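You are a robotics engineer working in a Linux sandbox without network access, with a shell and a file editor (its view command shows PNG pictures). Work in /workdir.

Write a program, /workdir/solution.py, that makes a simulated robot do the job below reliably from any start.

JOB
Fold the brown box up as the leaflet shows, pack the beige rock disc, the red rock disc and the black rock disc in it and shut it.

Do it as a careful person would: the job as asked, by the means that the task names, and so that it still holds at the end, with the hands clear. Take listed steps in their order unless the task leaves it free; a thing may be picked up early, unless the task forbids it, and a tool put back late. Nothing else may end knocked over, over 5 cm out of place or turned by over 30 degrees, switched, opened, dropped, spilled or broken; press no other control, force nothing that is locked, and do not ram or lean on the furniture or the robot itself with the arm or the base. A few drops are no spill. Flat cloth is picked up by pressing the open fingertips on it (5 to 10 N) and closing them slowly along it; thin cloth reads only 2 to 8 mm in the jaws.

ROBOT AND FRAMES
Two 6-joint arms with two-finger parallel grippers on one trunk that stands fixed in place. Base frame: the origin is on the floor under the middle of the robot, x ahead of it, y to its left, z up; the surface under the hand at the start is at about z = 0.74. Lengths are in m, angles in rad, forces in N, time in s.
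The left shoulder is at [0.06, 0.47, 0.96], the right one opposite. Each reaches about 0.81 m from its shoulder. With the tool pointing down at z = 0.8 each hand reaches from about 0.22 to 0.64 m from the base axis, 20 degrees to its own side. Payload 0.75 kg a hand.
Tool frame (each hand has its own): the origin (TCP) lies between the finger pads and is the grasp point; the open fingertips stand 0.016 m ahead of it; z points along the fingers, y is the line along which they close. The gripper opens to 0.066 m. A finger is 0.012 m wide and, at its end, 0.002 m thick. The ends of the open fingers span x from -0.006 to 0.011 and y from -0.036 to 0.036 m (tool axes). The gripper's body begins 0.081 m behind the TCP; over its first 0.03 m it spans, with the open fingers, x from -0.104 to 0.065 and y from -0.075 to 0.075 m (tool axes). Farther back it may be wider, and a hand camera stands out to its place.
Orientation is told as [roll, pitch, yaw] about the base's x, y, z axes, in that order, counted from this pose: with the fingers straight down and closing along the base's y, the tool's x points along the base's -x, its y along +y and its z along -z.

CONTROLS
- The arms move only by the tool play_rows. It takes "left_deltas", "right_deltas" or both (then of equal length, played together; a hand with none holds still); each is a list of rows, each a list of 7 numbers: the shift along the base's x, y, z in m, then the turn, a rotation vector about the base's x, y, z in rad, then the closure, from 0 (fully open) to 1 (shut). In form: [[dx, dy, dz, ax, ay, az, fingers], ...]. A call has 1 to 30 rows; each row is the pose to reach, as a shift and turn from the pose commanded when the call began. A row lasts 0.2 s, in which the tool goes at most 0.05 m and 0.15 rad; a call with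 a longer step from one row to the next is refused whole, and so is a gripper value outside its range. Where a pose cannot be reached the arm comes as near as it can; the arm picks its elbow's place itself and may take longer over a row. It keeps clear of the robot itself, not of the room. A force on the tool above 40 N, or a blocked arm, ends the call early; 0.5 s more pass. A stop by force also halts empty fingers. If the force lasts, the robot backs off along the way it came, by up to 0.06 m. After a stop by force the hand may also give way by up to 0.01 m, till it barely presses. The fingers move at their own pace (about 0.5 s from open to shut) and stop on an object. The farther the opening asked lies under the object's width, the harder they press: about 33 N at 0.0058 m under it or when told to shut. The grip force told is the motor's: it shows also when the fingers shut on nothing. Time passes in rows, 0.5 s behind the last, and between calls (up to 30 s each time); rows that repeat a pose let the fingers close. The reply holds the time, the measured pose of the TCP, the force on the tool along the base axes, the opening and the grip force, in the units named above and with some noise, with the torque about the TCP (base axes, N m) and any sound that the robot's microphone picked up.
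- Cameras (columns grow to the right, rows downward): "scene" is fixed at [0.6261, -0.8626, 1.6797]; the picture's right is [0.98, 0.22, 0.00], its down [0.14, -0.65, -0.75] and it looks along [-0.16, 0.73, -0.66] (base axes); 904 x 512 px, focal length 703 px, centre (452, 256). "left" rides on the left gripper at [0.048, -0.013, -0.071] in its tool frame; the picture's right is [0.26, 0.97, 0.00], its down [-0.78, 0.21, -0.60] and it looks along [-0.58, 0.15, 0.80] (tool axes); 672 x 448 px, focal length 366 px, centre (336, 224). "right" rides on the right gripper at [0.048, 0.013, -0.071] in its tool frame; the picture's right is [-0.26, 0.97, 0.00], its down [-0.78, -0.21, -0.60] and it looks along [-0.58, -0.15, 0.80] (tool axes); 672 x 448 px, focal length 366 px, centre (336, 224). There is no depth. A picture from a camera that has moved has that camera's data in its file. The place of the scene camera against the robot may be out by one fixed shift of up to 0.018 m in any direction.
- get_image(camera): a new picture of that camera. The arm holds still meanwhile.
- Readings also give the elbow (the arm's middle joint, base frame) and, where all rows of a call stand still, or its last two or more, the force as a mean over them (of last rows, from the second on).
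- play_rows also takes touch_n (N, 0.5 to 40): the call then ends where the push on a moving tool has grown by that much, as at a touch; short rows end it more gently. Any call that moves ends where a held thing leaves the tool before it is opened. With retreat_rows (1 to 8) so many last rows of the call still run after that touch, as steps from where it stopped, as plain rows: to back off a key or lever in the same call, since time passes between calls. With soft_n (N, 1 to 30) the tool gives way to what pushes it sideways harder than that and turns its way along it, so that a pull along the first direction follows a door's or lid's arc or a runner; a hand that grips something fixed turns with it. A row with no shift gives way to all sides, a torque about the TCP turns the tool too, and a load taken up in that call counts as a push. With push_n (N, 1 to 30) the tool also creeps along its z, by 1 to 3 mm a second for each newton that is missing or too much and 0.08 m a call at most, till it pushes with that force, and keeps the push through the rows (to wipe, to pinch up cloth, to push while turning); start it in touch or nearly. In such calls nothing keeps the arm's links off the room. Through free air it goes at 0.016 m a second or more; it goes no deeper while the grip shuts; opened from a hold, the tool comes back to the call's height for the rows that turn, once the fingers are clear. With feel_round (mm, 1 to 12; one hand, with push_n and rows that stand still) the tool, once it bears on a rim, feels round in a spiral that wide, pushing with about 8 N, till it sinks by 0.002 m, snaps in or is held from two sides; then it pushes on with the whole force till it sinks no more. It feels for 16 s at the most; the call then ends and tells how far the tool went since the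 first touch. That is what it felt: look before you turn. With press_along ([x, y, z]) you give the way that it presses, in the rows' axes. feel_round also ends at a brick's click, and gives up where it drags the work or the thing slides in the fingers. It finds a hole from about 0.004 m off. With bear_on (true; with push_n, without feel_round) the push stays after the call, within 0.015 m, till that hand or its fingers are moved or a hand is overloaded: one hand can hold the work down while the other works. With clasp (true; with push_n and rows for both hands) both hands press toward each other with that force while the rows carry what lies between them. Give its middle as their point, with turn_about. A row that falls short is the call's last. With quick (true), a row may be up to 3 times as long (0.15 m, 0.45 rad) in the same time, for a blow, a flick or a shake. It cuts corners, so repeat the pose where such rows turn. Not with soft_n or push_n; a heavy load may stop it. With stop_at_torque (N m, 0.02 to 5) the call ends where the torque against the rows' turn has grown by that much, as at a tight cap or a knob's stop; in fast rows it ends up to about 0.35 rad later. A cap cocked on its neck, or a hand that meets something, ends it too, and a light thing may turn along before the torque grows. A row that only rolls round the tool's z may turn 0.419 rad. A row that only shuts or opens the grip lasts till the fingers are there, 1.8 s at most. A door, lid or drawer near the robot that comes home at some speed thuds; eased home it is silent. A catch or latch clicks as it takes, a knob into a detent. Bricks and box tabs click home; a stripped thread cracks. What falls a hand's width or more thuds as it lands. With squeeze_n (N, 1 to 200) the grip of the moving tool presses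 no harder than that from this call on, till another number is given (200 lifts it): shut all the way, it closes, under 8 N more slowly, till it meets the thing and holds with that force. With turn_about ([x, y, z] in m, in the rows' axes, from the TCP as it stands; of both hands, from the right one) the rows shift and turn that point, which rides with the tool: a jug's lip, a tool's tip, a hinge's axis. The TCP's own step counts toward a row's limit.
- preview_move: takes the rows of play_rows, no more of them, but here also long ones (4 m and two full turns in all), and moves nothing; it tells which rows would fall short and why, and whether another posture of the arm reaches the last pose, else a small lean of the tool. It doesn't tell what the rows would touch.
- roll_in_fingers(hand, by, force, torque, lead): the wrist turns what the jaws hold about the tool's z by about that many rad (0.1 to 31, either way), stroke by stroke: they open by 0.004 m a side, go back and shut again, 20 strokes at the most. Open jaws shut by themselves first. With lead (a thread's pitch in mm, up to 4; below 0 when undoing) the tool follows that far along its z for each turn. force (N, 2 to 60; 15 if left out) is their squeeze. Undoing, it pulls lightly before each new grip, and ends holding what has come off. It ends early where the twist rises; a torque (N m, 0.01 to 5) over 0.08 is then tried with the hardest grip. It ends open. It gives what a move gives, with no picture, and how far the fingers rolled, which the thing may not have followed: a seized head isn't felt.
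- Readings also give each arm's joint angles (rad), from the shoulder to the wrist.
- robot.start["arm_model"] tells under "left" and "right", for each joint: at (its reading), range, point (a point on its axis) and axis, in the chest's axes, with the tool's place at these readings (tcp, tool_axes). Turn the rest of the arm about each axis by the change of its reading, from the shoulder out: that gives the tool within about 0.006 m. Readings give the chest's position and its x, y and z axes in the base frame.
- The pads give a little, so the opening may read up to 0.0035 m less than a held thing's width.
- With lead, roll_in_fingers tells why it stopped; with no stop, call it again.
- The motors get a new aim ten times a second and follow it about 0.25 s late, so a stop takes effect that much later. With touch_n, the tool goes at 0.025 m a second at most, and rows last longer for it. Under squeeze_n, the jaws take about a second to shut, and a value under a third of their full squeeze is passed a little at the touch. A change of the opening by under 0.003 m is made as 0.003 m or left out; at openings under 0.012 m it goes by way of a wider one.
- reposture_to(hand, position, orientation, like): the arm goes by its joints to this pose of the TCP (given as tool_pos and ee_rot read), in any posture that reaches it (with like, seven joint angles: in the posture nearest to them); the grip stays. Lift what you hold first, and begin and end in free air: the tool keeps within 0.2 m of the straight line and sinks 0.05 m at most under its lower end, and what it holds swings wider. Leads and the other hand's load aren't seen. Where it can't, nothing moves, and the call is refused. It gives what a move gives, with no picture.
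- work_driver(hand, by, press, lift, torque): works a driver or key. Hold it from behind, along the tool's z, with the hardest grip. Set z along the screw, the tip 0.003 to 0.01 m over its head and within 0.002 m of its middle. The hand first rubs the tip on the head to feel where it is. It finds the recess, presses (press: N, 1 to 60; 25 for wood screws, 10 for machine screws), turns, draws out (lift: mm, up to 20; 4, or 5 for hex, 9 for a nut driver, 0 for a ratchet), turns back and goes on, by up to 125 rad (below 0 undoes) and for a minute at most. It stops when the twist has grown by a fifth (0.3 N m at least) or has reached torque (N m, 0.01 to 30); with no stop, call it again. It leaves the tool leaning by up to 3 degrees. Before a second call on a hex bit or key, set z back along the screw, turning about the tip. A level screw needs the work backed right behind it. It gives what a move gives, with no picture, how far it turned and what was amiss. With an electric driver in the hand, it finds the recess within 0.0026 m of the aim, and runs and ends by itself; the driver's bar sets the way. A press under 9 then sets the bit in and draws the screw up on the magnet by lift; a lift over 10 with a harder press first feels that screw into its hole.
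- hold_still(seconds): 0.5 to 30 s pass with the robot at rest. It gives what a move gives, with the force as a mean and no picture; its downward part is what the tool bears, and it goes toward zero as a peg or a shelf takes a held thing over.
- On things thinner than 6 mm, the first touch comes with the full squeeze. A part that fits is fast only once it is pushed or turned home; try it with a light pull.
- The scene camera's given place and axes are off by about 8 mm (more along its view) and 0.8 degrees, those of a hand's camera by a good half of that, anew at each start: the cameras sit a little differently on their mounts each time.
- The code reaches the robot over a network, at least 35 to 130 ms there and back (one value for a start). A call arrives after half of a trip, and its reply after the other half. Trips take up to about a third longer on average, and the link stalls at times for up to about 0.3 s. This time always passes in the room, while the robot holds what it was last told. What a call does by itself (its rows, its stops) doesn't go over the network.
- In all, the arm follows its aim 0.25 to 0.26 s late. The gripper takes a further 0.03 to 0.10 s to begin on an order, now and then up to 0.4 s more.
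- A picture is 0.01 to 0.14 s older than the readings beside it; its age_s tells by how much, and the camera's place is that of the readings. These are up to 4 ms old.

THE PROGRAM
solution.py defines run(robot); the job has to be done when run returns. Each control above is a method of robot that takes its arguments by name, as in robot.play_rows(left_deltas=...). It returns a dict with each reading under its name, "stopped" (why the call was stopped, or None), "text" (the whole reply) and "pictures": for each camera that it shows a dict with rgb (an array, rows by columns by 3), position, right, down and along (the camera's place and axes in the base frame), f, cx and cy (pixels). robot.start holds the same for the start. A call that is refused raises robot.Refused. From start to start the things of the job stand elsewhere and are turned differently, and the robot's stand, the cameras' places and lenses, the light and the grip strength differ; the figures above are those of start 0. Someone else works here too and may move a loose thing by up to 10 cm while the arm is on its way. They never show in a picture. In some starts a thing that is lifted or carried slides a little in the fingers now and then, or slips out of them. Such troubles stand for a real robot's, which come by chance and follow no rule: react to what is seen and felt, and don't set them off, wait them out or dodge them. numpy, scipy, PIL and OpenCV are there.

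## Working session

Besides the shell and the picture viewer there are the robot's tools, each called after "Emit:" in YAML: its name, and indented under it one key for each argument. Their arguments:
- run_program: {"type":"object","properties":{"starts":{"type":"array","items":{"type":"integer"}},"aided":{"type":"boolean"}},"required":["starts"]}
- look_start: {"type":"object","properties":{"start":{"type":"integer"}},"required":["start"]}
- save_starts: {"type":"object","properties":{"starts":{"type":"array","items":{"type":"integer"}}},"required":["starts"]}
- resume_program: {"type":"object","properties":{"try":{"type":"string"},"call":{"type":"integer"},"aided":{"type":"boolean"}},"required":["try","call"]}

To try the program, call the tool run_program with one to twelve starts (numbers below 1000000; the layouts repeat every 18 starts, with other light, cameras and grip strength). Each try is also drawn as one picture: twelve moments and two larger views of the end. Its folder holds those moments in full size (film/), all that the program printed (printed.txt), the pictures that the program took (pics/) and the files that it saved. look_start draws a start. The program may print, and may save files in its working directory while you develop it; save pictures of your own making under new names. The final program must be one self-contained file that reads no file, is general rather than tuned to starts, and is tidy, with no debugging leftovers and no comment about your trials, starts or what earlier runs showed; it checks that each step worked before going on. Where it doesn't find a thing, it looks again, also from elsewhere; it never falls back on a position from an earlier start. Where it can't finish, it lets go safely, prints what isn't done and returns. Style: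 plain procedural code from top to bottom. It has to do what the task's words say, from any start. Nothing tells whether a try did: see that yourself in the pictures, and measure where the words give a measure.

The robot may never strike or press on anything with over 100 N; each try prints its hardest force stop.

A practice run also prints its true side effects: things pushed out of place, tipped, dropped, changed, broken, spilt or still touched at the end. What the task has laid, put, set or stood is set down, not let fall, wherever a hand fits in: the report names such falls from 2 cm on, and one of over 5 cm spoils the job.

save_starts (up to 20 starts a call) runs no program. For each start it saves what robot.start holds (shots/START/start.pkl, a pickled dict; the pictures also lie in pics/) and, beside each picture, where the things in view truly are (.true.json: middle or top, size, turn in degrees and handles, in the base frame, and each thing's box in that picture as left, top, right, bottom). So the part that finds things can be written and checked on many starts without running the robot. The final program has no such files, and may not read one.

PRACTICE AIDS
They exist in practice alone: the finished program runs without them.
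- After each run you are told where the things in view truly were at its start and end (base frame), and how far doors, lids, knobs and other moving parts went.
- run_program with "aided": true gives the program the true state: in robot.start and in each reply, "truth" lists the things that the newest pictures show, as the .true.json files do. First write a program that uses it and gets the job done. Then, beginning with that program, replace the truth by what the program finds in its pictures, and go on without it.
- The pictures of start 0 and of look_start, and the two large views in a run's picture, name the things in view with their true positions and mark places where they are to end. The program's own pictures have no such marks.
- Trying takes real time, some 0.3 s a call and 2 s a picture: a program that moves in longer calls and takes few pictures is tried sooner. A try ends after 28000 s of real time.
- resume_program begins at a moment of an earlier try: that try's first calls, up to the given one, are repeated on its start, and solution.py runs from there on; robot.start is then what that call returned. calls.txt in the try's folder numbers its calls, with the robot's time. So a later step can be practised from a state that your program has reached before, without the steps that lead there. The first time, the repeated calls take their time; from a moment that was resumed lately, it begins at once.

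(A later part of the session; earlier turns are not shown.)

```bash
cd /workdir; cat dev/ops.py
```

```text
from lib import *
UP=np.array([0,0,1.])
CREASE={'left':([-0.0965,0,0],[-1,0,0],0.0433),'right':([0.0965,0,0],[1,0,0],0.0433),
 'left wing':([-0.092,0.173,0],[-1,0,0],0.0349),'right wing':([0.092,0.173,0],[1,0,0],0.0349),
 'flap':([0,0.218,0],[0,1,0],0.0345),'inner':([0.0,-0.1055,0],[0,-1,0],0.0473)}
def plane_pose(c,x,z,t,y,s,psi=0):
    """fingertip (tool offset y outward) at x outside the crease and z over the table; t: lean inward"""
    hinge,out=np.array(c[0],float),np.array(c[1],float); t=np.radians(t)
    u=out*np.cos(t)+UP*np.sin(t); zz=out*np.sin(t)-UP*np.cos(t)
    R=rodr(u,np.radians(psi))@axes(zz,s*u)
    return at(hinge+out*x+UP*z,R,s*y)
def angles(cam='scene'):
    pic=picture(cam); st=true_state(pic,False)
    if any(t['name']=='brown box' for t in pic['truth']): S['box']=truebox(pic)
    old=S.setdefault('true',{}); new={k:v for k,v in st.items() if k!='box' and abs(v-old.get(k,0))>0.7}; old.update(new)
    return new
def rep(h,tag,c=None,s=1,cam=None):
    w=width(h); st=angles(cam) if cam else ''
    f=(lambda p:np.array([(p-np.array(c[0]))@np.array(c[1]),p[2]])*1e3) if c else (lambda p:p*1e3)
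    print(S['n'],tag,'in',f(tipB(h,-s*w/2)).round(1),'out',f(tipB(h,s*w/2)).round(1),'w %.1f/%.0fN'%(w*1e3,S['last'][h+'_finger_force']),'t %.1f'%(s*tilt_of(h)),'F',(Rz(-S['box'][2])@S['last'][h+'_ft_force']).round(0),(qerr(h)*1e3).round(0),st)


def best(h,options,poses,cost=lambda o:0):
    def score(o):
        Ts=poses(*o); q=np.array([aik(h,*T)[0] for T in Ts])
        return min(1,min(room(h,T) for T in Ts))*3-cost(o)-0.05*abs(q[:,5]).max()-3*(abs(np.diff(q,axis=0)).max()>2)
    o=max(options,key=score); r=min(room(h,T) for T in poses(*o))
    if r<0: raise Trouble('no room %s %s'%(o,[(i,np.round(rooms(h,T),1)) for i,T in enumerate(poses(*o)) if room(h,T)<0]))
    return o
def edge_of(L,d):
    th=np.radians(d); return np.array([L*np.cos(th)+HALF*np.sin(th),L*np.sin(th)-HALF*np.cos(th)-HALF])
def pinch_path(L,a,th0,goal,tmax=37):
    """(angle, lean, opening) along one stroke"""
    hgt=max(edge_of(L,th0)[1],0); out=[]
    def stick(d):
        e=edge_of(L,d)+[a,0]; return np.degrees(np.arctan2(e[1],e[0])-np.arcsin(min(1,hgt/np.linalg.norm(e))))
    through=th0>15 and stick(tmax+57)<tmax
    for d in np.arange(th0,goal+0.1,0.5):
        t=min(tmax,max(stick(d),tmax*(d-th0)/max(105-th0,25))) if through else stick(d)
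        if t>tmax: break
        e=edge_of(L,d)+[a,0]; u=np.array([np.cos(np.radians(t)),np.sin(np.radians(t))]); n=np.array([np.sin(np.radians(d)),-np.cos(np.radians(d))])
        if e@u<0.003: break
        out.append((d,t,e@u if d<90+t else (a*n[0]-HALF*n[1]+HALF)/(u@n)))
    return np.array(out)
def thin(path,dt=2.6,dw=0.0015):
    keep=[path[0]]
    for p in path[1:-1]:
        if abs(p[1]-keep[-1][1])>min(dt,0.8+0.4*len(keep)) or abs(p[2]-keep[-1][2])>dw: keep.append(p)
    return np.array(keep+[path[-1]])
def pinch(h,name,th0,goal,N=20,hold=2,H1=10):
    c=CREASE[name]; L=c[2]; flat=th0<6; a=min(0.061-edge_of(L,th0)[0],L+0.004,0.040 if name=='inner' else 1); t0=-3. if flat else 1.
    P=lambda t,w,z=TH,s=1,psi=0:plane_pose(c,-a-0.001,z,t,-(w/2+(0.002 if t>0 else 0.001)),s,psi)
    s,psi=best(h,[(s,psi) for s in (1,-1) for psi in range(-25,26,5)],lambda s,psi:[P(t,0.06,TH,s,psi) for t in (-3,12,24,31,37)],lambda o:0.03*abs(o[1]))
    z0=TH+0.003*abs(np.sin(np.radians(psi)))
    Q=lambda t,w,z=z0:P(t,w,z,s,psi); y=lambda w:-s*w/2
    travel(h,Q(t0,OPEN,0.012+L*np.sin(np.radians(th0))),0,0.07); learn(h); trim(h)
    F=np.array([0,0,-N]); T=Q(t0,OPEN); w0=a+edge_of(L,th0)[0]
    drive({h:[Step(t) for t in between(S['aim'][h],T,0.004)]+[Step(T,0,F*k,y(OPEN)) for k in (0.3,0.6,1,1)]})
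    got=S['last'][h+'_ft_force'][2]; F=F*np.clip(1+0.8*(22-got)/N,0.4,1.5)
    drive({h:[Step(Q(t0,w0),1-(w0-0.008)/OPEN,F,y(w0))]*6},squeeze_n=H1 if flat else 5)
    dw=np.clip(width(h)-w0+(0.0015 if flat else 0.0007),-0.005,0.004); path=thin(pinch_path(L,a+dw,th0,goal)); through=path[-1,0]>100
    print(name,'from',th0,'a %.1f%+.1f'%(a*1e3,dw*1e3),'s',s,'psi',psi,'N',got,'end',path[-1])
    row=lambda th,t,w,under,k=1:Step(Q(t,min(w,OPEN)),1-min(w-under,OPEN)/OPEN,F*k,y(w))
    if through: drive({h:[row(*p,0.001) for p in path]+[row(*path[-1],0.002)]*hold},squeeze_n=11)
    else: drive({h:[row(*p,0.006) for p in path]+[row(*path[-1],0.006)]*hold},squeeze_n=H1 if flat else 5)
    rep(h,'top',c,s,'scene')
    rest=0.6*(path[-1,0]-12); back=[p for p in path[::-1] if p[0]>rest-4][::2]
    dw=np.clip(width(h)-path[-1,2],-0.006,0.003)+0.002; t,w=back[-1][1:]
    drive({h:[Step(S['aim'][h],None,F*0.4,y(path[-1,2]))]*2+[row(th,t,w+dw,0,0.4) for th,t,w in back]+[row(0,t,w+dw+k*0.004,0,0.2) for k in (1,2,3)]})
    p,R=S['aim'][h]; move(h,(p+UP*0.05,R),step=0.015); st=angles(); print('   rest',st)
    return st
def carry(h,name,th,pose,Y=0.0):
    c=CREASE[name]; c=(np.array(c[0])+[0,Y,0],c[1],c[2]); a=np.radians(th); r=c[2]-0.022; b0=S['box'].copy()
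    def G(s,psi,k=0,r=r):
        S['box']=b0+(pose-b0)*k; T=plane_pose(c,r*np.cos(a),HALF+0.001+r*np.sin(a),th-90,0,s,psi); S['box']=b0; return T
    s,psi=best(h,[(s,psi) for s in (1,-1) for psi in range(-30,31,10)],lambda s,psi:[G(s,psi,k) for k in (0,.5,1)],lambda o:0.02*abs(o[1]))
    travel(h,G(s,psi,0,0.06),0.55); learn(h); move(h,G(s,psi),step=0.015); drive({h:[Step(G(s,psi),1)]*4},squeeze_n=20)
    rows=[G(s,psi,k) for k in np.linspace(0,1,int(np.linalg.norm((pose-b0)*[1,1,0.15])/0.008)+2)]
    drive({h:rows+rows[-1:]}); drive({h:[Step(rows[-1],0.55)]*3}); move(h,G(s,psi,1,0.08),step=0.02)
    st=angles(); print('carried',S['box']-pose,st)
TRUE={'left':'left side','right':'right side','left wing':'left lid wing','right wing':'right lid wing','flap':'lid flap','inner':'inner wall'}
def fold(h,name,goal,want,tries=4,th=0):
    for k in range(tries):
        pinch(h,name,th,goal); st=S['true']; th=st.get(TRUE[name],0)+(st.get('wall top',0) if name=='inner' else 0)
        if th>want: break
    return th
def guarded(f):
    try: f()
    except Trouble as e: print('TROUBLE',e)
    pickle.dump(LOG,open('log.pkl','wb'))

def panel_frame(name,ang):
    R,t=frames([0,0,0],{k:np.radians(v) for k,v in ang.items()})[name]; return R,t-[0,0,0.74]
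def ear(h,side,end,goal=168,th0=0):
    name=side+' '+end+' ear'; sx=1 if side=='right' else -1; sy=1 if end=='back' else -1; a0=S['true'][side+' side']
    def G(th,s,l,up=0.0):
        A=a0+(87-a0)*min(1,max(th,0)/40); p=panel_frame(name,{side:A,name:th}); p=p[0]@[sx*(0.0965+0.024),sy*(0.0583+0.031),0]+p[1]+UP*up
        R=panel_frame(name,{side:88,name:th})[0]
        return at(p,axes(R@[-sx*np.cos(l),sy*np.sin(l),0],s*R[:,2]))
    s,l=best(h,[(s,np.radians(l)) for s in (1,-1) for l in (-10,0,10,20)],lambda s,l:[G(th0,s,l,0.04)]+[G(t,s,l) for t in np.linspace(th0,goal,6)],lambda o:abs(o[1]))
    travel(h,G(th0,s,l,0.035),0.5); learn(h); move(h,G(th0,s,l),step=0.012); trim(h); drive({h:[Step(G(th0,s,l),1)]*4},squeeze_n=16); b0=S['box'].copy()
    drive({h:[Step(G(t,s,l),1) for t in [th0,*np.linspace(th0,goal,22),goal]]})
    rep(h,name+' s%d l%.1f'%(s,l),cam='left'); d=S['box']-b0; print('   moved',d*[1e3,1e3,57.3]); S['box']=b0
    rest=0.6*(goal-16); drive({h:[Step(G(t,s,l),1) for t in np.linspace(goal,rest,10)]+[G(rest,s,l)]})
    drive({h:[Step(G(rest,s,l),0.65)]*3}); move(h,G(rest,s,l,0.06),step=0.02); print('   rest',angles('left'))
def hold(h,p,az,tilt,w=0.05,N=12,s=None):
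    def P(s,z=0): return at(np.r_[p,TH+z],axes(lean(az,tilt),s*hdir(az+90)))
    (s,)=best(h,[(1,),(-1,)] if s is None else [(s,)],lambda s:[P(s),P(s,0.05)])
    travel(h,P(s,0.012),1-w/OPEN,0.075); learn(h); trim(h); T=P(s)
    drive({h:[Step(t) for t in between(S['aim'][h],T,0.004)]+[Step(T,None,-UP*N*k) for k in (0.3,0.6,1,1)]}); rep(h,'hold s%d'%s)
def unhold(h,park=True):
    p,R=S['aim'][h]; drive({h:[Step((p,R))]*2+between((p,R),(p+UP*0.08,R),0.015)})
    if park: travel(h,(PARK[h],R0),0)
HOME=np.array([0.345,0.135,np.radians(-35)])
def yz_pose(X,y,z,t,w,s,psi=0):
    """upper fingertip at (y,z) mm, leaning t degrees toward the front, opening w mm"""
    R=axes(lean(90,t),s*np.array([0,np.cos(np.radians(t)),np.sin(np.radians(t))]))
    return at([X,y*1e-3,z*1e-3],rodr(s*R[:,1],np.radians(psi))@R,s*w*0.5e-3)
def dense(way,d=4.,dt=2.5):
    way=np.array(way,float); out=[]
    for a,b in zip(way[:-1],way[1:]):
        n=int(max(np.linalg.norm((b-a)[:2])/d,abs(b[2]-a[2])/dt,abs(b[3]-a[3])/6))+1; out+=[a+(b-a)*k/n for k in range(1,n+1)]
    return out
def yzrep(h,s,tag='',cam='scene'):
    w=width(h); st=angles(cam) if cam else ''
    print(S['n'],tag,'up',(tipB(h,s*w/2)*1e3).round(1),'low',(tipB(h,-s*w/2)*1e3).round(1),'w %.1f/%.0fN'%(w*1e3,S['last'][h+'_finger_force']),'t %.1f'%(s*tilt_of(h)),'F',(Rz(-S['box'][2])@S['last'][h+'_ft_force']).round(0),st)
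def drag(pose,h='left',N=14):
    b0=S['box'].copy()
    def G(az,tilt,k,z=0):
        S['box']=b0+(pose-b0)*k; T=at([-0.111,0.172,TH+z],rodr(hdir(az),np.radians(tilt))@axes(-UP,hdir(az))); S['box']=b0; return T
    o=best(h,[(az,t) for az in (90,270) for t in (-15,0,15)],lambda *o:[G(*o,k) for k in (0,.5,1)],lambda o:0.03*abs(o[1]))
    travel(h,G(*o,0,0.012),0); learn(h); trim(h); F=-UP*N; T=G(*o,0)
    rows=[Step(G(*o,k),0,F) for k in np.linspace(0,1,int(np.linalg.norm((pose-b0)*[1,1,0.2])/0.006)+2)]
    drive({h:[Step(t) for t in between(S['aim'][h],T,0.004)]+[Step(T,0,F*k) for k in (0.3,0.6,1)]+rows+rows[-1:]}); rep(h,'drag')
    drive({h:[Step(G(*o,1))]*2+[G(*o,1,z) for z in (0.01,0.03,0.06)]}); angles(); print('dragged',o,S['box']-pose)
def sweep(h,name,th0,goal=166,into=0.002):
    c=CREASE[name]; L=c[2]; e0=edge_of(L,th0)+[0,TH]; z0=max(0.002,e0[1]-0.02); r0=min(z0+0.85*(L-e0[1]),L-0.014)
    def tip(th):
        a=np.radians(th)
        if th<90: e=edge_of(L,th)+[0,TH]; return e[0]-into*(90-th)/(90-th0),z0+(r0-z0)*(e[1]-e0[1])/(L+HALF-e0[1])
        r=r0+(L-0.011-r0)*(th-90)/(goal-90); return r*np.cos(a)+HALF*np.sin(a),HALF+r*np.sin(a)-HALF*np.cos(a)
    P=lambda p,s,psi:plane_pose(c,p[0],p[1]+0.003*abs(np.sin(np.radians(psi))),0,OPEN/2,s,psi)
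    first=(e0[0]+0.008,z0); rest=0.6*(goal-14)
    s,psi=best(h,[(s,psi) for s in (1,-1) for psi in range(-25,26,5)],lambda s,psi:[P(p,s,psi) for p in (first,(first[0],0.06),tip(90),tip(goal))],lambda o:0.03*abs(o[1]))
    travel(h,P((first[0],z0+0.01),s,psi),0); learn(h); trim(h); b0=S['box'].copy()
    rows=[first,(e0[0]+0.003,z0)]+[tip(t) for t in np.linspace(th0,goal,26)]+[tip(goal)]*2
    drive({h:[P(p,s,psi) for p in rows]}); rep(h,'swept',c,s,'scene'); print('   moved',(S['box']-b0)*[1e3,1e3,57.3]); S['box']=b0
    x,z=tip(rest)
    drive({h:[P(p,s,psi) for p in [tip(t) for t in np.linspace(goal,rest,14)]+[(x+0.004,z),(x+0.009,z),(x+0.012,z+0.02),(x+0.012,z+0.045)]]}); print('   rest',angles())
def trace(h,way,cuts,X=0.04,s=1,psi=20,cam='scene',**kw):
    i=0
    for j in cuts:
        rows=[Step(yz_pose(X,*p,s,psi),1-p[3]/66) for p in dense(way[i:j+1])]; i=j
        drive({h:rows+rows[-1:]},**kw); yzrep(h,s,np.round(way[j]),cam)
def prefold(goal=100,X=0.045):
    h='right'; hold('left',[-0.012,-0.078],-90,36,0.0,20,None)
    arc=lambda D,r:(-105-r*np.cos(np.radians(D))-1.3*np.sin(np.radians(D)),1.3+r*np.sin(np.radians(D))-1.3*np.cos(np.radians(D)),45,0)
    way=[(-165,8,45,0),(-160,2,45,0),(-150,2,45,0),(-143,9,45,0),(-133,19,45,0)]+[arc(D,r) for D,r in ((55,32),(70,31),(85,30),(goal,30))]
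    back=[arc(D,29) for D in (80,60,42)]+[(-135,18,45,0)]
    travel(h,yz_pose(X,*way[0],1,20),1); learn(h); trim(h)
    trace(h,way+back,(8,12),X,squeeze_n=20); unhold('left',False)
ROLL2=[(-135,18,45,0),(-122,19,45,0),(-112,24,45,0),(-105,31,45,0),(-94,42,45,0),(-77,49,45,0),(-63,51,42,0),(-62,51,40,32),(-54,47.5,40,28),(-44,45,33,31),(-34,40,24,34),(-32,31,15,33.5),(-37,22,10,28),(-45,17,8,19.5),(-54,15,8,8)]
def brace(h='left',w=0.044,t=7,N=20,Y=0.026):
    """inner fingertip on the floor, outer pad against the left side"""
    c=(np.array([-0.0965,Y,0]),[-1,0,0]); tr=np.radians(t); x=HALF-0.0015+(0.044-TH)*np.tan(tr)-w/np.cos(tr)
    P=lambda s,psi,z=0,w2=w:plane_pose(c,x,TH+z,t,-w2/2,s,psi)
    s,psi=best(h,[(s,psi) for s in (1,-1) for psi in (-10,-5,5,10) if dirB([0,1,0])@P(s,psi)[1][:,2]<0],lambda s,psi:[P(s,psi),P(s,psi,0.05,OPEN)],lambda o:-0.01*abs(o[1])+(dirB([0,1,0])@P(*o)[1][:,0]>0))
    travel(h,P(s,psi,0.012,OPEN),0); learn(h); trim(h); F=-UP*N; T=P(s,psi,0,OPEN)
    drive({h:[Step(t) for t in between(S['aim'][h],T,0.004)]+[Step(T,0,F*k,-s*OPEN/2) for k in (0.3,0.6,1,1)]})
    def close():
        drive({h:[Step(P(s,psi,0,v),1-v/OPEN,F,-s*v/2) for v in [*np.linspace(OPEN,w,6),w]]},squeeze_n=200); rep(h,'brace s%d psi%d'%(s,psi),c,s,'scene')
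    return close
ROLL=[(-165,8,45,0),(-160,2,45,0),(-150,2,45,0),(-143,10,45,0),(-134,22,45,0),(-127,37,45,0),(-116,50,45,0),(-104,61,45,0),(-89,69,45,0),(-72,74,45,0),(-54,75,43,0),(-38,73,42,0),(-37,72,42,46),(-30,66,45,52),(-25,54,36,49),(-24,44,26,45),(-28,32,16,38),(-35,22,10,30),(-45,17,8,19.5),(-54,15,8,8)]
def crease(h,name,th0,goal=151,N=17,dwell=12):
    """second half of a sweep, from a panel that already stands"""
    c=CREASE[name]
    def tip(th,r=0.034):
        a=np.radians(th); return r*np.cos(a)+HALF*np.sin(a),HALF+r*np.sin(a)-HALF*np.cos(a)
    P=lambda p,s,psi:plane_pose(c,p[0],p[1]+0.003*abs(np.sin(np.radians(psi))),0,OPEN/2,s,psi)
    s,psi=best(h,[(s,psi) for s in (1,-1) for psi in range(-25,26,5)],lambda s,psi:[P(p,s,psi) for p in ((0.022,0.03),(0.022,0.06),tip(90),tip(goal))],lambda o:0.03*abs(o[1]))
    Q=lambda p:P(p,s,psi)
    travel(h,Q((0.024,0.04)),0); learn(h); trim(h)
    drive({h:[Q(p) for p in [(0.022,0.03),(0.016,0.028)]+[tip(t,0.028+0.006*(t-th0)/(136-th0)) for t in np.linspace(th0,136,12)]]+[Step(Q(tip(136+(goal-136)*k)),0,-UP*N*k,s*OPEN/2) for k in (.25,.5,.75,1,1)]})
    call('hold_still',seconds=dwell); rep(h,'creased',c,s,'scene')
    drive({h:[Step(Q(tip(goal)))]+[Q(p) for p in [tip(t) for t in np.linspace(goal,110,6)]+[(tip(110)[0],0.06)]]}); print('   rest',angles())
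def carry2(h,pose,under=None,name='left',th=88,Y=0.0):
    c=CREASE[name]; c=(np.array(c[0])+[0,Y,0],c[1],c[2]); a=np.radians(th); r=c[2]-0.022; b0=S['box'].copy()
    def G(s,psi,k=0,r=r,up=0):
        S['box']=b0+(pose-b0)*k; T=plane_pose(c,r*np.cos(a),HALF+0.001+r*np.sin(a),th-90,0,s,psi)
        Q=rodr(dirB([-1,0,0]),up*np.radians(5)); o=B([0,0.252,0]); S['box']=b0; return o+Q@(T[0]-o)+UP*0.004*up,Q@T[1]
    s,psi=best(h,[(s,psi) for s in (1,-1) for psi in range(-30,31,10)],lambda s,psi:[G(s,psi,k) for k in (0,.5,1)],lambda o:0.02*abs(o[1]))
    travel(h,G(s,psi,0,0.06),0.55); learn(h); move(h,G(s,psi),step=0.015); drive({h:[Step(G(s,psi),1)]*4},squeeze_n=30)
    rows=[G(s,psi,k) for k in np.linspace(0,1,int(np.linalg.norm((pose-b0)*[1,1,0.15])/0.008)+2)]
    drive({h:rows+rows[-1:]}); angles(); print('carried',S['box']-pose); b1=S['box'].copy()
    if under:
        drive({h:[G(s,psi,1,r,k) for k in (.25,.5,.75,1,1)]}); pic=picture('scene'); print([(t['name'],t['centre'],t.get('tilt')) for t in pic['truth'] if t['name'] in('brown box','brown box inner wall')])
        S['box']=b1; under(); drive({h:[G(s,psi,1,r,k) for k in (.75,.5,.25,0,0)]})
    drive({h:[Step(G(s,psi,1),0.55)]*3}); move(h,G(s,psi,1,0.08),step=0.02)
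    st=angles(); print('carried',S['box']-pose,st)
def nip(h,side,end,goal=163,th0=60):
    sy=1 if end=='back' else -1; L=0.0504 if sy>0 else 0.0557; name=side+' '+end+' ear'; g=np.radians(180-goal)
    def P(v,w,u,z,s,psi):
        c=CREASE[side]; return plane_pose((np.array(c[0])+[0,sy*(0.0583+v),0],c[1]),u,z,0,w/2,s,psi)
    w1=L*np.sin(g)+TH; v0=0.014+0.047/np.tan(np.radians(max(th0-8,40))); v1=0.004-L*np.cos(g)
    way=np.array([(v0,.044,.005),(0.01,.044,.005),(-.012,.043,.004),(-.026,.039,.003),(v1+.008,.031,.002),(v1,w1,.001)])
    s,psi=best(h,[(s,psi) for s in (1,-1) for psi in range(-15,16,5)],lambda s,psi:[P(*p,z,s,psi) for p in way[[0,2,5]] for z in (0.02,0.06)],lambda o:0.03*abs(o[1]))
    travel(h,P(*way[0],0.052,s,psi),1-way[0,1]/OPEN,0.07); learn(h); trim(h)
    pts=[a+(b-a)*k/n for a,b in zip(way[:-1],way[1:]) for n in [int(abs(b-a).max()/0.005)+1] for k in range(1,n+1)]
    row=lambda p,z=0.02:Step(P(*p,z,s,psi),1-p[1]/OPEN)
    drive({h:[row(way[0],z) for z in (0.04,0.03,0.02)]+[row(p) for p in pts+pts[-1:]*3]}); rep(h,name+' s%d psi%d w%.1f'%(s,psi,w1*1e3),cam=h)
    back=[p for p in pts[::-1] if p[0]<0.02]
    drive({h:[row(p) for p in back[::2]+back[-1:]]+[row(back[-1],z) for z in (0.03,0.045,0.06,0.07)]}); print('   rest',angles(h))
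LIFT=[(-146,7,50),(-143,14,50),(-135,28,50),(-125,41,48),(-113,53,45),(-99,63,42),(-84,70,40),(-70,73,38)]
def low(p,w=26):
    t=np.radians(p[2]); return (p[0]+w*np.cos(t),p[1]+w*np.sin(t),p[2],w)
ROLL3=[(-128,38,45,0),(-116,50,42,0),(-104,61,38,10),(-89,68,33,35),(-72,72,28,58),(-54,73,25,58),(-39,70,25,56),(-30,63,25,54),(-26,55,22,50),(-25,45,18,46),(-27,33,12,41),(-33,24,6,34),(-43,18,2,23),(-53,16,0,8)]
def tuck(h,side,end,goal=163,th0=0,z=0.019,dwell=2):
    sy=1 if end=='back' else -1; name=side+' '+end+' ear'; g=np.radians(180-goal)
    def P(v,ui,uo,z,s,psi):
        c=CREASE[side]; return plane_pose((np.array(c[0])+[0,sy*(0.0583+v),0],c[1]),ui,z,0,-(uo-ui)/2,s,psi)
    w1=1.3+42*np.tan(g)+1.3/np.cos(g); u0=18+40*np.tan(np.radians(max(-th0,0)))
    way=np.array([(30,u0,u0+18),(34,2,22),(29,-16,16),(17,-29,15),(2,-35,14),(-10,-35,11),(-20,-31,5),(-30,-23,2),(-35,1.3-w1,1.3)])*1e-3
    if th0>50: way=np.vstack([[0.016+0.048/np.tan(np.radians(min(th0,90)-6)),-0.035,0.015],way[4:]])
    s,psi=best(h,[(s,psi) for s in (1,-1) for psi in range(-15,16,5)],lambda s,psi:[P(*p,zz,s,psi) for p in way[[0,-5,-1]] for zz in (z,0.06)],lambda o:0.03*abs(o[1]))
    row=lambda p,z=z:Step(P(*p,z,s,psi),1-(p[2]-p[1])/OPEN)
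    travel(h,P(*way[0],0.04,s,psi),row(way[0])['grip'],0.07); learn(h); trim(h); b0=S['box'].copy()
    pts=[a+(b-a)*k/n for a,b in zip(way[:-1],way[1:]) for n in [int(abs(b-a).max()/0.007)+1] for k in range(1,n+1)]
    drive({h:[row(way[0],zz) for zz in (0.03,z)]+[row(p) for p in pts+pts[-1:]*dwell]}); rep(h,name+' s%d psi%d w%.1f'%(s,psi,w1),cam=h); print('   moved',((S['box']-b0)*[1e3,1e3,57.3]).round(1)); S['box']=b0
    back=np.array([(-35,-18,2),(-35,-26,3),(-35,-34,4),(-36,-42,5),(-38,-49,6),(-40,-55,8)])*1e-3
    drive({h:[row(p) for p in back]+[row(back[-1],zz) for zz in (z,0.03,0.045,0.06,0.08)]}); print('   rest',angles(h))
def pivot(z,t,w,Y=-62.5):
    return (Y+w*np.cos(np.radians(t)),z+w*np.sin(np.radians(t)),t,w)
ROLL4=[(-128,38,45,25),(-116,50,45,40),(-104,60,45,55),(-89,67,45,62),(-72,71,45,64),(-55,71,45,64),(-41,68,45,64),(-30,62,43,62),(-24,54,39,57),
  pivot(20,32,48),pivot(20,22,41),pivot(20,11,34),pivot(19,2,27),pivot(18,-1,20),pivot(16,-1,14),pivot(13,-1,10.5)]
def trace2(h,way,cuts,X,s,psi,N=None,cam='scene',**kw):
    i=0; way=np.c_[np.array(way,float),np.zeros(len(way)) if N is None else N]
    for j in cuts:
        rows=[Step(yz_pose(X,*p[:4],s,psi),1-p[3]/66,-UP*p[4]) for p in dense(way[i:j+1])]; i=j
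        drive({h:rows+rows[-1:]},**kw); b0=S['box'].copy(); yzrep(h,s,np.round(way[j]),cam); print('      box',((S['box']-b0)*[1e3,1e3,57.3]).round(1),'holder',(tipB(OTHER[h])*1e3).round(1))
def tipped(T,tilt):
    Q=rodr(dirB([1,0,0]),np.radians(tilt)); o=B([0,-0.0628,0]); return o+Q@(T[0]-o),Q@T[1]
def on(name,ang,p,z,y,off=0,tilt=0,axes_of=None):
    """fingertip (tool offset off) on the point p (mm) of a panel; z, y: the tool's axes in the panel's"""
    R,t=panel_frame(name,ang); return tipped(at(R@np.array(p)*1e-3+t,axes(R@z,R@y),off),tilt)
def lidang(): return {'back':S['true'].get('back wall',0),'lid':S['true'].get('lid',0)}
def blend(keys,steps):
    keys=np.array(keys,float); out=[keys[0]]
    for a,b in zip(keys[:-1],keys[1:]):
        n=int(np.ceil((abs(b-a)/steps).max()-1e-9)) or 1; out+=[a+(b-a)*k/n for k in range(1,n+1)]
    return out
def wing_pose(side,s,l,back,lid,th,up=0,tilt=0):
    sx=1 if side=='right' else -1; name=side+' wing'; z=np.array([-sx*np.sin(np.radians(l)),-np.cos(np.radians(l)),0])
    return on(name,{'back':back,'lid':lid,name:th},np.array([sx*109,183,0])-z*up,z,[0,0,s],0,tilt)
def wing_roll(h,side,s,l,a,work,goal):
    G=lambda *k,**kw:wing_pose(side,s,l,*k,**kw); rest=0.55*(goal-11)
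    drive({h:[Step(G(*k),1) for k in blend([(*a,0),(*work,20),(*work,goal),(*work,goal)],[4,4,7])]}); call('hold_still',seconds=3); rep(h,side+' wing',cam='scene')
    drive({h:[Step(G(*k),1) for k in blend([(*work,goal),(*a,rest),(*a,rest)],[4,4,8])]})
    drive({h:[Step(G(*a,rest),0.65)]*3+[G(*a,rest,up=u) for u in (10,25,45,70,90)]}); print('   rest',angles())
def wing(h,side,goal=135,l=25):
    a=lidang(); a=(a['back'],a['lid']); G=lambda s,l,th=0,up=0:wing_pose(side,s,l,*a,th,up)
    s,l=best(h,[(1,l),(-1,l)],lambda s,l:[G(s,l,0,50)]+[G(s,l,t) for t in np.linspace(0,goal,12)]+[G(s,l,65,90)])
    travel(h,G(s,l,0,45),0.4,0.185); learn(h); move(h,G(s,l),step=0.012); trim(h); drive({h:[Step(G(s,l),1)]*4},squeeze_n=25)
    wing_roll(h,side,s,l,a,a,goal)
def wing_tuck(h,side,goal=166,th0=65,dwell=2):
    sx=1 if side=='right' else -1; a=lidang(); g=np.radians(180-goal); w1=2.6+31*np.tan(g)
    P=lambda v,ni,no,s,psi,up=0:on('lid',a,[sx*(92.6+v),182+up,(ni+no)/2],[sx*np.sin(np.radians(psi)),-np.cos(np.radians(psi)),0],[0,0,s])
    way=[(20+34*np.cos(np.radians(th0-5)),22,-14),(4,25,-11),(-6,25,-6),(-15,22,-3),(-23,15,-1.3),(-26,w1-1.3,-1.3)]
    back=[(-25,12,-2),(-26,20,-3),(-28,30,-5),(-30,42,-10)]
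    s,psi=best(h,[(s,psi) for s in (1,-1) for psi in (-10,-5,0,5,10)],lambda s,psi:[P(*p,s,psi,u) for p in (way[0],way[-1],back[-1]) for u in (0,85)],lambda o:0.03*abs(o[1]))
    row=lambda p,up=0:Step(P(*p,s,psi,up),1-(p[1]-p[2])/66)
    travel(h,row(way[0],40)['T'],row(way[0])["grip"],0.185); learn(h); trim(h)
    drive({h:[row(way[0],u) for u in (25,10)]+[row(p) for p in blend(way+way[-1:]*dwell,5)]}); rep(h,side+' wing tuck s%d psi%d w%.1f'%(s,psi,w1),cam='scene')
    drive({h:[row(p) for p in back]+[row(back[-1],u) for u in (0,15,35,60,85)]}); print('   rest',angles())
def slide(h,pose):
    b0=S['box'].copy(); T=S['aim'][h]; rows=[]
    for k in np.linspace(0,1,int(np.linalg.norm((pose-b0)*[1,1,0.15])/0.008)+2):
        b=b0+(pose-b0)*k; Q=Rz(b[2]-b0[2]); rows.append((Q@(T[0]-np.r_[b0[:2],0])+np.r_[b[:2],0],Q@T[1]))
    drive({h:rows+[Step(rows[-1],None,-UP*8)]*2}); print(angles(),'slid',S['box']-pose)
def flap(h,goal=172,r=20,N=12,psi=15):
    a=lidang(); a=(a['back'],a['lid'])
    def W(s,b,li,f,t,w,r):
        """outer fingertip on the flap's outer face at radius r; t: lean against the flap"""
        t=np.radians(t); return on('flap',{'back':b,'lid':li,'flap':f},[-10,218+r,-1.3],[np.tan(np.radians(psi)),-np.cos(t),np.sin(t)],[0,s*np.sin(t),s*np.cos(t)],-s*w*0.5e-3)
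    roll=blend([(*a,0,0,2.6,r),(0,0,60,0,2.6,r),(0,0,130,0,2.6,r)],5)
    over=blend([(0,0,130,0,2.6,r),(0,0,131,8,9,r),(0,0,132,25,20,r+1),(0,0,135,45,30,r+2),(0,0,155,65,30,r+4)],5)
    end=[(0,0,155+(goal-155)*k,65+(goal-155)*k,30,r+4) for k in (.25,.5,.75,1,1)]
    back=blend([end[-1],(0,0,140,50,40,r+4),(10,8,125,53,50,r+4),(24,16,100,50,60,r+4)],6)
    (s,)=best(h,[(1,),(-1,)],lambda s:[W(s,*a,0,0,2.6,r+45)]+[W(s,*k) for k in roll+over+end+back])
    travel(h,W(s,*a,0,0,2.6,r+45),0.4,0.2); learn(h); move(h,W(s,*roll[0]),step=0.012); trim(h); drive({h:[Step(W(s,*roll[0]),1)]*4},squeeze_n=25)
    drive({h:[W(s,*k) for k in roll]}); rep(h,'flap s%d'%s,cam='scene'); row=lambda k,F=None:Step(W(s,*k),1-k[4]/66,F)
    drive({h:[row(k) for k in over]}); rep(h,'over',cam='scene')
    drive({h:[row(k,-UP*N*f) for k,f in zip(end,(.25,.5,.75,1,1))]}); call('hold_still',seconds=10); rep(h,'creased',cam='scene')
    drive({h:[row(k) for k in back]}); p,R=S['aim'][h]; move(h,(p+dirB([0,0.02,0.06]),R),step=0.015); print('   rest',angles())
def let_go(h,w=0.03,up=0.07):
    p,R=S['aim'][h]; drive({h:[Step((p,R),1-w/OPEN)]*3+between((p,R),(p-R[:,2]*up,R),0.018)})
def pack(h,p,slot):
    d=p[:2]-[0.06,0.47*SIDE[h]]; az0=np.degrees(np.arctan2(d[1],d[0]))
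    def P(c,az,tilt,s,up=0):
        R=axes(lean(az,tilt),s*hdir(az+90)); t=np.radians(tilt)
        return c+UP*(0.003+0.004*np.sin(t)+up)+hdir(az)*0.006*np.tan(t)-R@TIP,R
    A=lambda tilt,s,az,up=0:P(np.r_[p[:2],0.744],az0,tilt,s,up)
    Z=lambda tilt,s,az,up=0:P(B([*slot,TH]),np.degrees(S['box'][2])+az,tilt,s,up)
    o=best(h,[(t,s,az) for t in range(15,51,5) for s in (1,-1) for az in (90,100,110)],lambda *o:[A(*o),A(*o,0.07),Z(*o,0.07),Z(*o)],lambda o:0.02*o[0]+0.005*abs(o[2]-90))
    travel(h,A(*o,0.03),0.05,0.085); learn(h); move(h,A(*o),step=0.01); drive({h:[Step(A(*o),1)]*4},squeeze_n=28); print(o,'w',width(h),err(h))
    drive({h:route(h,Z(*o,0.03),0.085)}); learn(h); print('w',width(h),err(h)); move(h,Z(*o,-0.001),step=0.006); print(err(h),S['last'][h+'_ft_force'])
    drive({h:[Step(Z(*o),1-(width(h)+0.009)/OPEN)]*3+[Z(*o,u) for u in (0.01,0.025,0.05,0.075)]})
def grip_front(h,X,psi=27):
    Y=lambda s,z,y=-58,w=0:yz_pose(X,y,z,0,w,s,psi)
    (s,)=best(h,[(1,),(-1,)],lambda s:[Y(s,60),Y(s,20)],lambda o:-0.5*o[0])
    travel(h,Y(s,55),1-26/66,0.08); learn(h); move(h,Y(s,22),step=0.012); drive({h:[Step(Y(s,22),1)]*4},squeeze_n=25); yzrep(h,s,'gripped')
def hold_rim(h,X=0.04,w=0.05,N=10):
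    P=lambda s,tilt,z=0:at([X,-0.055,0.0458+0.002*np.sin(np.radians(tilt))+z],axes(lean(90,tilt),[s,0,0]))
    o=best(h,[(s,t) for s in (1,-1) for t in (45,40,35)],lambda *o:[P(*o),P(*o,0.03)],lambda o:0.02*(45-o[1])+0.5*(P(*o)[1][2,0]>0))
    travel(h,P(*o,0.012),1-w/OPEN,0.08); learn(h); trim(h); T=P(*o)
    drive({h:[Step(t) for t in between(S['aim'][h],T,0.004)]+[Step(T,None,-UP*N*k) for k in (0.3,0.6,1,1)]}); rep(h,'rim %s'%(o,))
def shut(h,X=-0.015,w=0.05):
    a=lidang(); a=(a['back'],a['lid']); b0=S['box'].copy()
    def P(s,b,l,t,c,off=0):
        R,o=panel_frame('lid',{'back':b,'lid':l}); Q=axes(lean(90,t),[s,0,0]); fwd=np.array([0,-np.cos(np.radians(t)),-np.sin(np.radians(t))])
        return at(R@[X,0.218-c*1e-3,-0.0013-off*1e-3]+o-fwd*0.004*np.clip((180-b-l)/20,0,1),Q)
    way=[(*a,-40,30,12),(a[0]+15,a[1]+12,-40,30,3),(80,a[1]+14,-30,27,0),(90,32,-20,22,0),(90,43,-15,18,0),(90,56,-10,18,0),(82,75,-10,26,0),(82,86,-10,26,0),(90,86,-10,20,0),(90,90,-10,18,0)]
    (s,)=best(h,[(1,),(-1,)],lambda s:[P(s,*k) for k in blend(way[:6],6)],lambda o:0.5*(dirB([0,1,0])@P(*o,*way[-1])[1][:,0]>0))
    T=P(s,*way[0]); T0=(T[0]+dirB([0,0.04,0.02]),T[1])
    travel(h,T0,1-w/OPEN,0.15); learn(h); move(h,T,step=0.012)
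    def go(i,j,N=0):
        drive({h:[Step(P(s,*k),None,-UP*N) for k in blend(way[i:j+1]+[way[j]],3)]}); rep(h,str(way[j]),cam='scene'); print('     ',((S['box']-b0)*[1e3,1e3,57.3]).round(1)); S['box']=b0.copy()
    go(0,2); go(2,3); save('half'); go(3,4); go(4,5); unhold('right')
    for i in range(5,9): go(i,i+1,2)
    for N in (6,12,18): go(9,9,N)
    p,R=S['aim'][h]; drive({h:[Step((p,R))]*2+between((p,R),(p+UP*0.08,R),0.012)}); print(angles()); call('hold_still',seconds=10); print(angles())
def lid_pose(s,X,b,l,t,c,off=0):
    R,o=panel_frame('lid',{'back':b,'lid':l}); Q=axes(lean(90,t),[s,0,0]); fwd=np.array([0,-np.cos(np.radians(t)),-np.sin(np.radians(t))])
    return at(R@[X,0.218-c*1e-3,-0.0013-off*1e-3]+o-fwd*0.004*np.clip((180-b-l)/20,0,1),Q)
def rim_pose(s,X,y,z,tilt=35): return at([X,y*1e-3,z*1e-3],axes(lean(90,tilt),[s,0,0]))
def sign(h): return int(np.sign(dirB([1,0,0])@S['aim'][h][1][:,1]))
```

```bash
cd /workdir; cat dev/boxm.py dev/kin.py dev/dry.py; cat last.sh; ls runs/068_start17 runs/069_start17; cat runs/068_start17/solution.py; cat runs/068_start17/printed.txt | tail -30
```

```text
import cv2
from scipy import ndimage
from kin import *
HALF=0.0013
def mir(half): return half+[(-x,y) for x,y in half[::-1]]
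def panels():
    P={}
    P['base']=(None,None,None,mir([(96.5,-61.5),(96.5,61.5)]))
    P['front']=('base',(0,-61.5),(-1,0),mir([(97.8,-104.7),(97.8,-64),(96.5,-61.5)]))
    P['top']=('front',(0,-104.7),(-1,0),mir([(94.5,-111.4),(94.5,-104.7)]))
    P['inner']=('top',(0,-111.4),(-1,0),mir([(36.5,-153),(37.5,-155.6),(69,-155.6),(70,-152.9),(92.3,-152.9),(94.5,-111.4)]))
    P['back']=('base',(0,61.5),(1,0),mir([(96.5,61.5),(96.5,104.7)]))
    P['lid']=('back',(0,104.7),(1,0),mir([(92.6,104.7),(92.6,218.1)]))
    P['flap']=('lid',(0,218),(1,0),mir([(86.8,218.1),(75.6,252.5)]))
    for n,s in (('right',1),('left',-1)):
        f=lambda pts:[(s*x,y) for x,y in pts][::s]
        P[n]=('base',(s*96.5,0),(0,-s),f([(96.5,-58.3),(139.8,-58.3),(139.8,58.3),(96.5,58.3)]))
        P[n+' front ear']=(n,(0,-58.3),(-1,0),f([(99.6,-114),(128,-114),(138,-94.5),(138,-58.3),(99.6,-58.3)]))
        P[n+' back ear']=(n,(0,58.3),(1,0),f([(99.4,58.3),(138,58.3),(138,89),(127.7,108.7),(99.4,108.7)]))
        P[n+' wing']=('lid',(s*92,0),(0,-s),f([(92.6,110.9),(99,112.2),(106,117),(113,124.5),(120,135),(126.9,148.8),(126.9,197.7),(92.6,211.4)]))
    return {k:(v[0],None if v[1] is None else np.r_[v[1],0]/1000,None if v[1] is None else np.r_[v[2],0.],np.array(v[3],float)/1000) for k,v in P.items()}
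PAN=panels()
SLOTS=[np.array([(s*x,y) for x,y in [(35,-57.2),(35,-52.8),(71.5,-52.8),(71.5,-57.2)]][::s])/1000 for s in (1,-1)]
def frames(pose,ang):
    R=rodr([0,0,1],pose[2]); F={'base':(R,np.array([pose[0],pose[1],0.74+HALF]))}
    for k,(par,pt,ax,_) in PAN.items():
        if par:
            Q=rodr(ax,ang.get(k,0)); R,t=F[par]; F[k]=(R@Q,t+R@(pt-Q@pt))
    return F
def samples(step=0.004):
    S={}
    for k,v in PAN.items():
        out=[]
        for poly in [v[3]]+(SLOTS if k=='base' else []):
            for i,(a,b) in enumerate(zip(poly,np.roll(poly,-1,0))):
                L=np.linalg.norm(b-a); n=int(L/step)
                if L<0.006: continue
                d=(b-a)/L
                for u in (np.arange(n)+.5)/n: out.append(np.r_[a+(b-a)*u,0,d[1],-d[0],0,d,0,i if poly is v[3] else 100+i,u])
        S[k]=np.array(out)
    return S
SAM=samples()
def camof(pic): return np.array(pic['position'],float),Rot.from_matrix(np.array([pic['right'],pic['down'],pic['along']]).T).as_matrix()
def proj(pic,cam,P):
    Q=(P-cam[0])@cam[1]; z=np.maximum(Q[...,2:],0.01)
    return Q[...,:2]/z*pic['f']+[pic['cx']-.5,pic['cy']-.5]
def lift(poly,z): return np.c_[poly,np.full(len(poly),z)]
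def mask(pic,cam,F):
    M=np.zeros(pic['rgb'].shape[:2],np.uint8)
    pix=lambda k,p,z:np.round(np.clip(proj(pic,cam,lift(p,z)@F[k][0].T+F[k][1]),-4000,4000)*8).astype(np.int32)
    for k,v in PAN.items():
        a,b=pix(k,v[3],HALF),pix(k,v[3],-HALF)
        for p in (a,b): cv2.fillPoly(M,[p],1,shift=3)
        if k=='base':
            for s in SLOTS: cv2.fillPoly(M,[pix(k,s,0)],0,shift=3)
    return M
def feat(pic):
    if 'hue' not in pic:
        I=cv2.GaussianBlur(pic['rgb'].astype('f4'),(0,0),0.7)
        pic['hue']=np.log((I[...,0]+6)/(I[...,1]+6)); pic['val']=I.mean(2)
    return pic['hue'],pic['val']
def samp(I,uv): return cv2.remap(I,uv[...,0].astype('f4'),uv[...,1].astype('f4'),cv2.INTER_LINEAR,borderMode=cv2.BORDER_REPLICATE)
def outline(pic,cam,F):
    M=mask(pic,cam,F).astype('f4'); out=[]
    for ki,(k,S) in enumerate(SAM.items()):
        R,t=F[k]; c=(cam[0]-t)@R; v=c-S[:,:3]
        P=S[:,:3].copy(); P[:,2]=HALF*np.sign(v[:,2])*np.where((v*S[:,3:6]).sum(1)>0,-1,1)
        W=P@R.T+t; uv=proj(pic,cam,W)
        d=proj(pic,cam,W+1e-3*S[:,6:9]@R.T)-uv; n=np.c_[d[:,1],-d[:,0]]*-np.sign(c[2]); n/=np.linalg.norm(n,axis=1)[:,None]+1e-9
        out.append(np.c_[np.full(len(P),ki),P,uv,n,((W-cam[0])@cam[1][:,2]),S[:,9:]])
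    O=np.vstack(out); H,W=M.shape; uv,n=O[:,4:6],O[:,6:8]
    m=samp(M,uv[:,None]+n[:,None]*np.array([-2,2.2,3.5])[:,None])
    return O[(uv[:,0]>4)&(uv[:,0]<W-5)&(uv[:,1]>4)&(uv[:,1]<H-5)&(O[:,8]>0.03)&(m[:,0]>.5)&(m[:,1]<.5)&(m[:,2]<.5)]
def measure(pic,O,rng):
    hue,val=feat(pic); s=np.arange(-rng-3,rng+3.1,0.5)
    uv=O[:,None,4:6]+O[:,None,6:8]*s[:,None]
    h=samp(hue,uv); v=samp(val,uv)
    g=h[:,:-6]-h[:,6:]; g[:,:3]=0; g[:,-3:]=0
    lo=np.minimum(v[:,:-6],v[:,6:]); g=g*(lo>45)*(h[:,6:]<pic.get('green',0.0))
    i=np.argmax(g*(1-0.3*np.abs(s[3:-3])/(rng+3)),1); r=np.arange(len(O))
    idx=np.clip(i[:,None]+np.arange(-2,9),0,len(s)-1); w=h[r[:,None],idx]
    hi,lw=w[:,0],w[:,-1]; fr=np.clip((w-lw[:,None])/np.maximum(hi-lw,1e-3)[:,None],0,1)
    off=s[idx[:,0]]+0.5*(fr.sum(1)-0.5)
    return off,(g[r,i]>0.15)&(hi-lw>0.15)
NAMES=list(PAN)
def world(O,F):
    Rs=np.array([F[k][0] for k in NAMES]); ts=np.array([F[k][1] for k in NAMES]); i=O[:,0].astype(int)
    return np.einsum('nij,nj->ni',Rs[i],O[:,1:4])+ts[i]
def coarse(pic,cam,F,R=45):
    hue,val=feat(pic); O=outline(pic,cam,F); card=np.where(val>45,np.tanh(hue*8),0).astype('f4')
    g=np.radians(np.arange(-9,9.1,0.75)); W=np.array([(a,b,c) for a in g for b in g for c in np.radians(np.arange(-9,9.1,3))])
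    Rs=Rot.from_rotvec(W).as_matrix(); O=O[::2]; c0=[pic['cx']-.5,pic['cy']-.5]; sc=0
    for s in (-1,1):
        ray=np.c_[(O[:,4:6]+6*s*O[:,6:8]-c0)/pic['f'],np.ones(len(O))]; Q=ray@Rs
        uv=Q[...,:2]/Q[...,2:]*pic['f']+c0
        sc=sc-s*cv2.remap(card,uv[...,0].astype('f4'),uv[...,1].astype('f4'),cv2.INTER_NEAREST).sum(1)
    return cam[0],cam[1]@Rs[np.argmax(sc)]
def pnp(pic,cam,F,rngs=(12,8,5,3,2,2)):
    for rng in rngs:
        O=outline(pic,cam,F); off,ok=measure(pic,O,rng); O,off=O[ok],off[ok]
        if len(O)<20: return cam,O,off,None
        W=world(O,F); tg=(O[:,4:6]*O[:,6:8]).sum(1)+off
        res=lambda c:(proj(pic,c,W)*O[:,6:8]).sum(1)-tg
        mv=lambda c,x:(c[0]+x[:3],expm(x[3:])@c[1])
        for it in range(4):
            r=res(cam); J=np.array([(res(mv(cam,e*1e-5))-r)/1e-5 for e in np.eye(6)]).T
            w=1/(1+(r/(0.3*rng))**2); H=J.T@(J*w[:,None])
            cam=mv(cam,-np.linalg.solve(H+np.diag([1e4]*3+[1e3]*3)*rng,J.T@(w*r)))
    return cam,O,res(cam),H
def draw(pic,cam,F,O=None,r=None,sc=1):
    im=cv2.resize(pic['rgb'],None,fx=sc,fy=sc,interpolation=cv2.INTER_CUBIC)
    for k,v in PAN.items():
        cv2.polylines(im,[np.round((np.clip(proj(pic,cam,lift(v[3],HALF)@F[k][0].T+F[k][1]),-3000,3000)+.5)*sc*8-4).astype(np.int32)],True,(0,0,255),1,cv2.LINE_AA,3)
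    if O is not None:
        for o,x in zip(O,r): cv2.circle(im,tuple(np.round((o[4:6]+.5)*sc).astype(int)),1,(255,0,0) if abs(x)>1 else (255,255,0),-1)
    return im
import numpy as np
from scipy.spatial.transform import Rotation as Rot
R0=np.diag([-1.,1,-1])
def rpy(a): return Rot.from_euler('xyz',a).as_matrix()@R0
def expm(w): return Rot.from_rotvec(w).as_matrix()
def logm(R): return Rot.from_matrix(R).as_rotvec()
def unit(v): v=np.asarray(v,float); return v/np.linalg.norm(v)
J6=[0,1,3,4,5,6]
def nominal(h):
    s=1 if h=='left' else -1; y=0.47*s
    return dict(at=np.array([0,0,np.pi/2,0,0,0]),pt=np.array([[.06,y,.912],[.06,y,.96],[.1196,y,1.26],[.3196,y,1.26],[.4195,y,1.26],[.5242,y,1.26]]),
      ax=np.array([[0,0,-s],[0,1,0],[0,1,0],[-s,0,0],[0,1,0],[-s,0,0]],float),tcp=np.array([.6193,y,1.26]),R=np.array([[0,0,1.],[0,1,0],[-1,0,0]]),
      rng=np.array([[-3.05,3.05],[-1.815,1.2217],[.035,3.106],[-3.05,3.05],[-1.8326,2.199],[-3.05,3.05]]))
ARM={h:nominal(h) for h in ('left','right')}
def rodr(a,t):
    K=np.array([[0,-a[2],a[1]],[a[2],0,-a[0]],[-a[1],a[0],0]])
    return np.eye(3)+np.sin(t)*K+(1-np.cos(t))*K@K
def fk(m,q):
    R=np.eye(3); t=np.zeros(3); P=[];A=[]
    for j in range(6):
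        p=R@m['pt'][j]+t; a=R@m['ax'][j]; P.append(p);A.append(a)
        Q=rodr(a,q[j]-m['at'][j]); R=Q@R; t=Q@(t-p)+p
    return R@m['tcp']+t,R@m['R'],np.array(P),np.array(A)
def jac(p,P,A): return np.vstack([np.cross(A,p-P).T,A.T])
def ik(m,p,R,q=None,it=60):
    q=(np.array([.9,.4,1.2,0,1.5,.9]) if q is None else q).copy()
    for _ in range(it):
        pp,RR,P,A=fk(m,q); e=np.r_[p-pp,0.2*logm(R@RR.T)]
        if np.linalg.norm(e)<1e-5: break
        J=jac(pp,P,A); J[3:]*=0.2
        d=J.T@np.linalg.solve(J@J.T+1e-4*np.eye(6),e); d*=min(1,0.4/np.abs(d).max())
        q=np.clip(q+d,m['rng'][:,0],m['rng'][:,1])
    return q,np.linalg.norm(e)
"""runs solution.job against a stand-in robot that follows its commands exactly"""
import sys,pickle; sys.path[:0]=['/workdir/dev','/workdir']
import ops,lib; from ops import *
import solution
class Dry:
    def __init__(s): s.start=None; s.t=0
    def reply(s):
        r=dict(S['last']); r.update(stopped=None,text='',t=s.t)
        for h in HANDS:
            q=aik(h,*S['aim'][h])[0]-S['cal'][h][:6]; r[h+'_joint angles']=list(np.insert(q,2,0)); r[h+'_ft_force']=[0,0,20]
        return r
    def play_rows(s,**k):
        s.t+=0.2*len(k.get('left_deltas') or k['right_deltas'])+0.5
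        m=min(room(h,S['aim'][h]) for h in HANDS if h+'_deltas' in k)
        if m<0.6: print('   low room',S['n'],{h:np.round(rooms(h,S['aim'][h]),1) for h in HANDS if h+'_deltas' in k})
        return s.reply()
    def hold_still(s,seconds): s.t+=seconds; return s.reply()
    def reposture_to(s,**k): return s.reply()
fake=eval(sys.argv[1]) if len(sys.argv)>1 else {}
def angles(cam=None): S['true'].update(fake if S['n']>int(sys.argv[2] if len(sys.argv)>2 else 0) else {}); return ''
_sl=ops.slide
def slide(h,p): _sl(h,p); S['box']=p
ops.slide=solution.slide=slide
ops.angles=solution.angles=angles; ops.save=solution.save=lambda n:print('SAVE',n,S['last']['t']); solution.guarded=lambda f:f()
solution.run(Dry())
#!/bin/sh
cat $(ls -d /workdir/runs/* | tail -1)/printed.txt
runs/068_start17:
calls.txt
film
film.png
flap1.pkl
flap2.pkl
log.pkl
pics
printed.txt
solution.py
wings.pkl

runs/069_start17:
calls.txt
film
film.png
flap.pkl
held.pkl
log.pkl
pics
printed.txt
solution.py
wings.pkl
import sys; sys.path.insert(0,'/workdir/dev')
from ops import *
def job():
    angles(); slide('right',np.array([0.315,0.108,np.radians(-35)]))
    wing('left','right',120,10); wing_tuck('left','right',166,S['true']['right lid wing']); save('wings')
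    flap_roll('left'); save('flap1'); flap_tuck('left',172,S['true']['lid flap']); save('flap2')
def run(robot):
    start(robot,'/workdir/runs/067_start17/wing2.pkl'); guarded(job)
{} slid [-0.0032 -0.0002  0.0283]
321 right wing in [ 80.5 117.1 106.4] out [ 82.2 116.3 106.8] w 1.9/33N t 12.6 F [ 4.  0. -0.] [ -1.   1.   3.   1.  -2. -29.] {'right lid wing': 117.0, 'lid flap': -12.3, 'lid': 28.2, 'back wall': 35.1}
   rest {'right lid wing': 59.4, 'lid flap': -1.4, 'back wall': 36.5, 'lid': 25.5}
330 right wing tuck s-1 psi0 w10.3 in [ 91.9 123.7 101.6] out [ 92.7 134.2  96. ] w 11.9/5N t -28.0 F [10.  2. -2.] [ 8. -0.  7. -3.  5. -7.] {'right lid wing': 124.9, 'lid': 21.7, 'back wall': 39.2}
   rest {'right lid wing': 70.4, 'back wall': 43.3, 'lid': 19.8}
SAVED wings t 639.7 calls 332
341 flap s-1 in [ -0.4 195.7  60.6] out [ -0.4 196.8  62. ] w 1.8/33N t 49.7 F [-2.  2.  2.] [ 1. -0.  4.  3.  6.  3.] {'lid flap': 114.3, 'back wall': 4.2}
   rest {'inner wall': 91.7, 'lid flap': 57.9, 'lid': 24.9, 'back wall': 22.0}
SAVED flap1 t 665.3 calls 344
350 flap half in [ -2.3 161.1 107.8] out [ -2.7 180.5  89.9] w 26.4/0N t -42.7 F [-1.  5.  6.] [15.  4.  2. 10. -1. -2.] {'lid flap': 76.3, 'lid': 51.3, 'back wall': 7.1}
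352 flap tuck s-1 w6.1 in [ -2.3 174.3  89.3] out [ -2.4 179.6  84.5] w 7.1/0N t -42.8 F [-3. 10. 13.] [41. 12. -1. 10. -7.  8.] {'lid flap': 112.5, 'lid': 49.0, 'back wall': -0.0}
   rest {'lid flap': 65.3, 'lid': 29.1, 'back wall': 19.3}
SAVED flap2 t 682.0 calls 354
```

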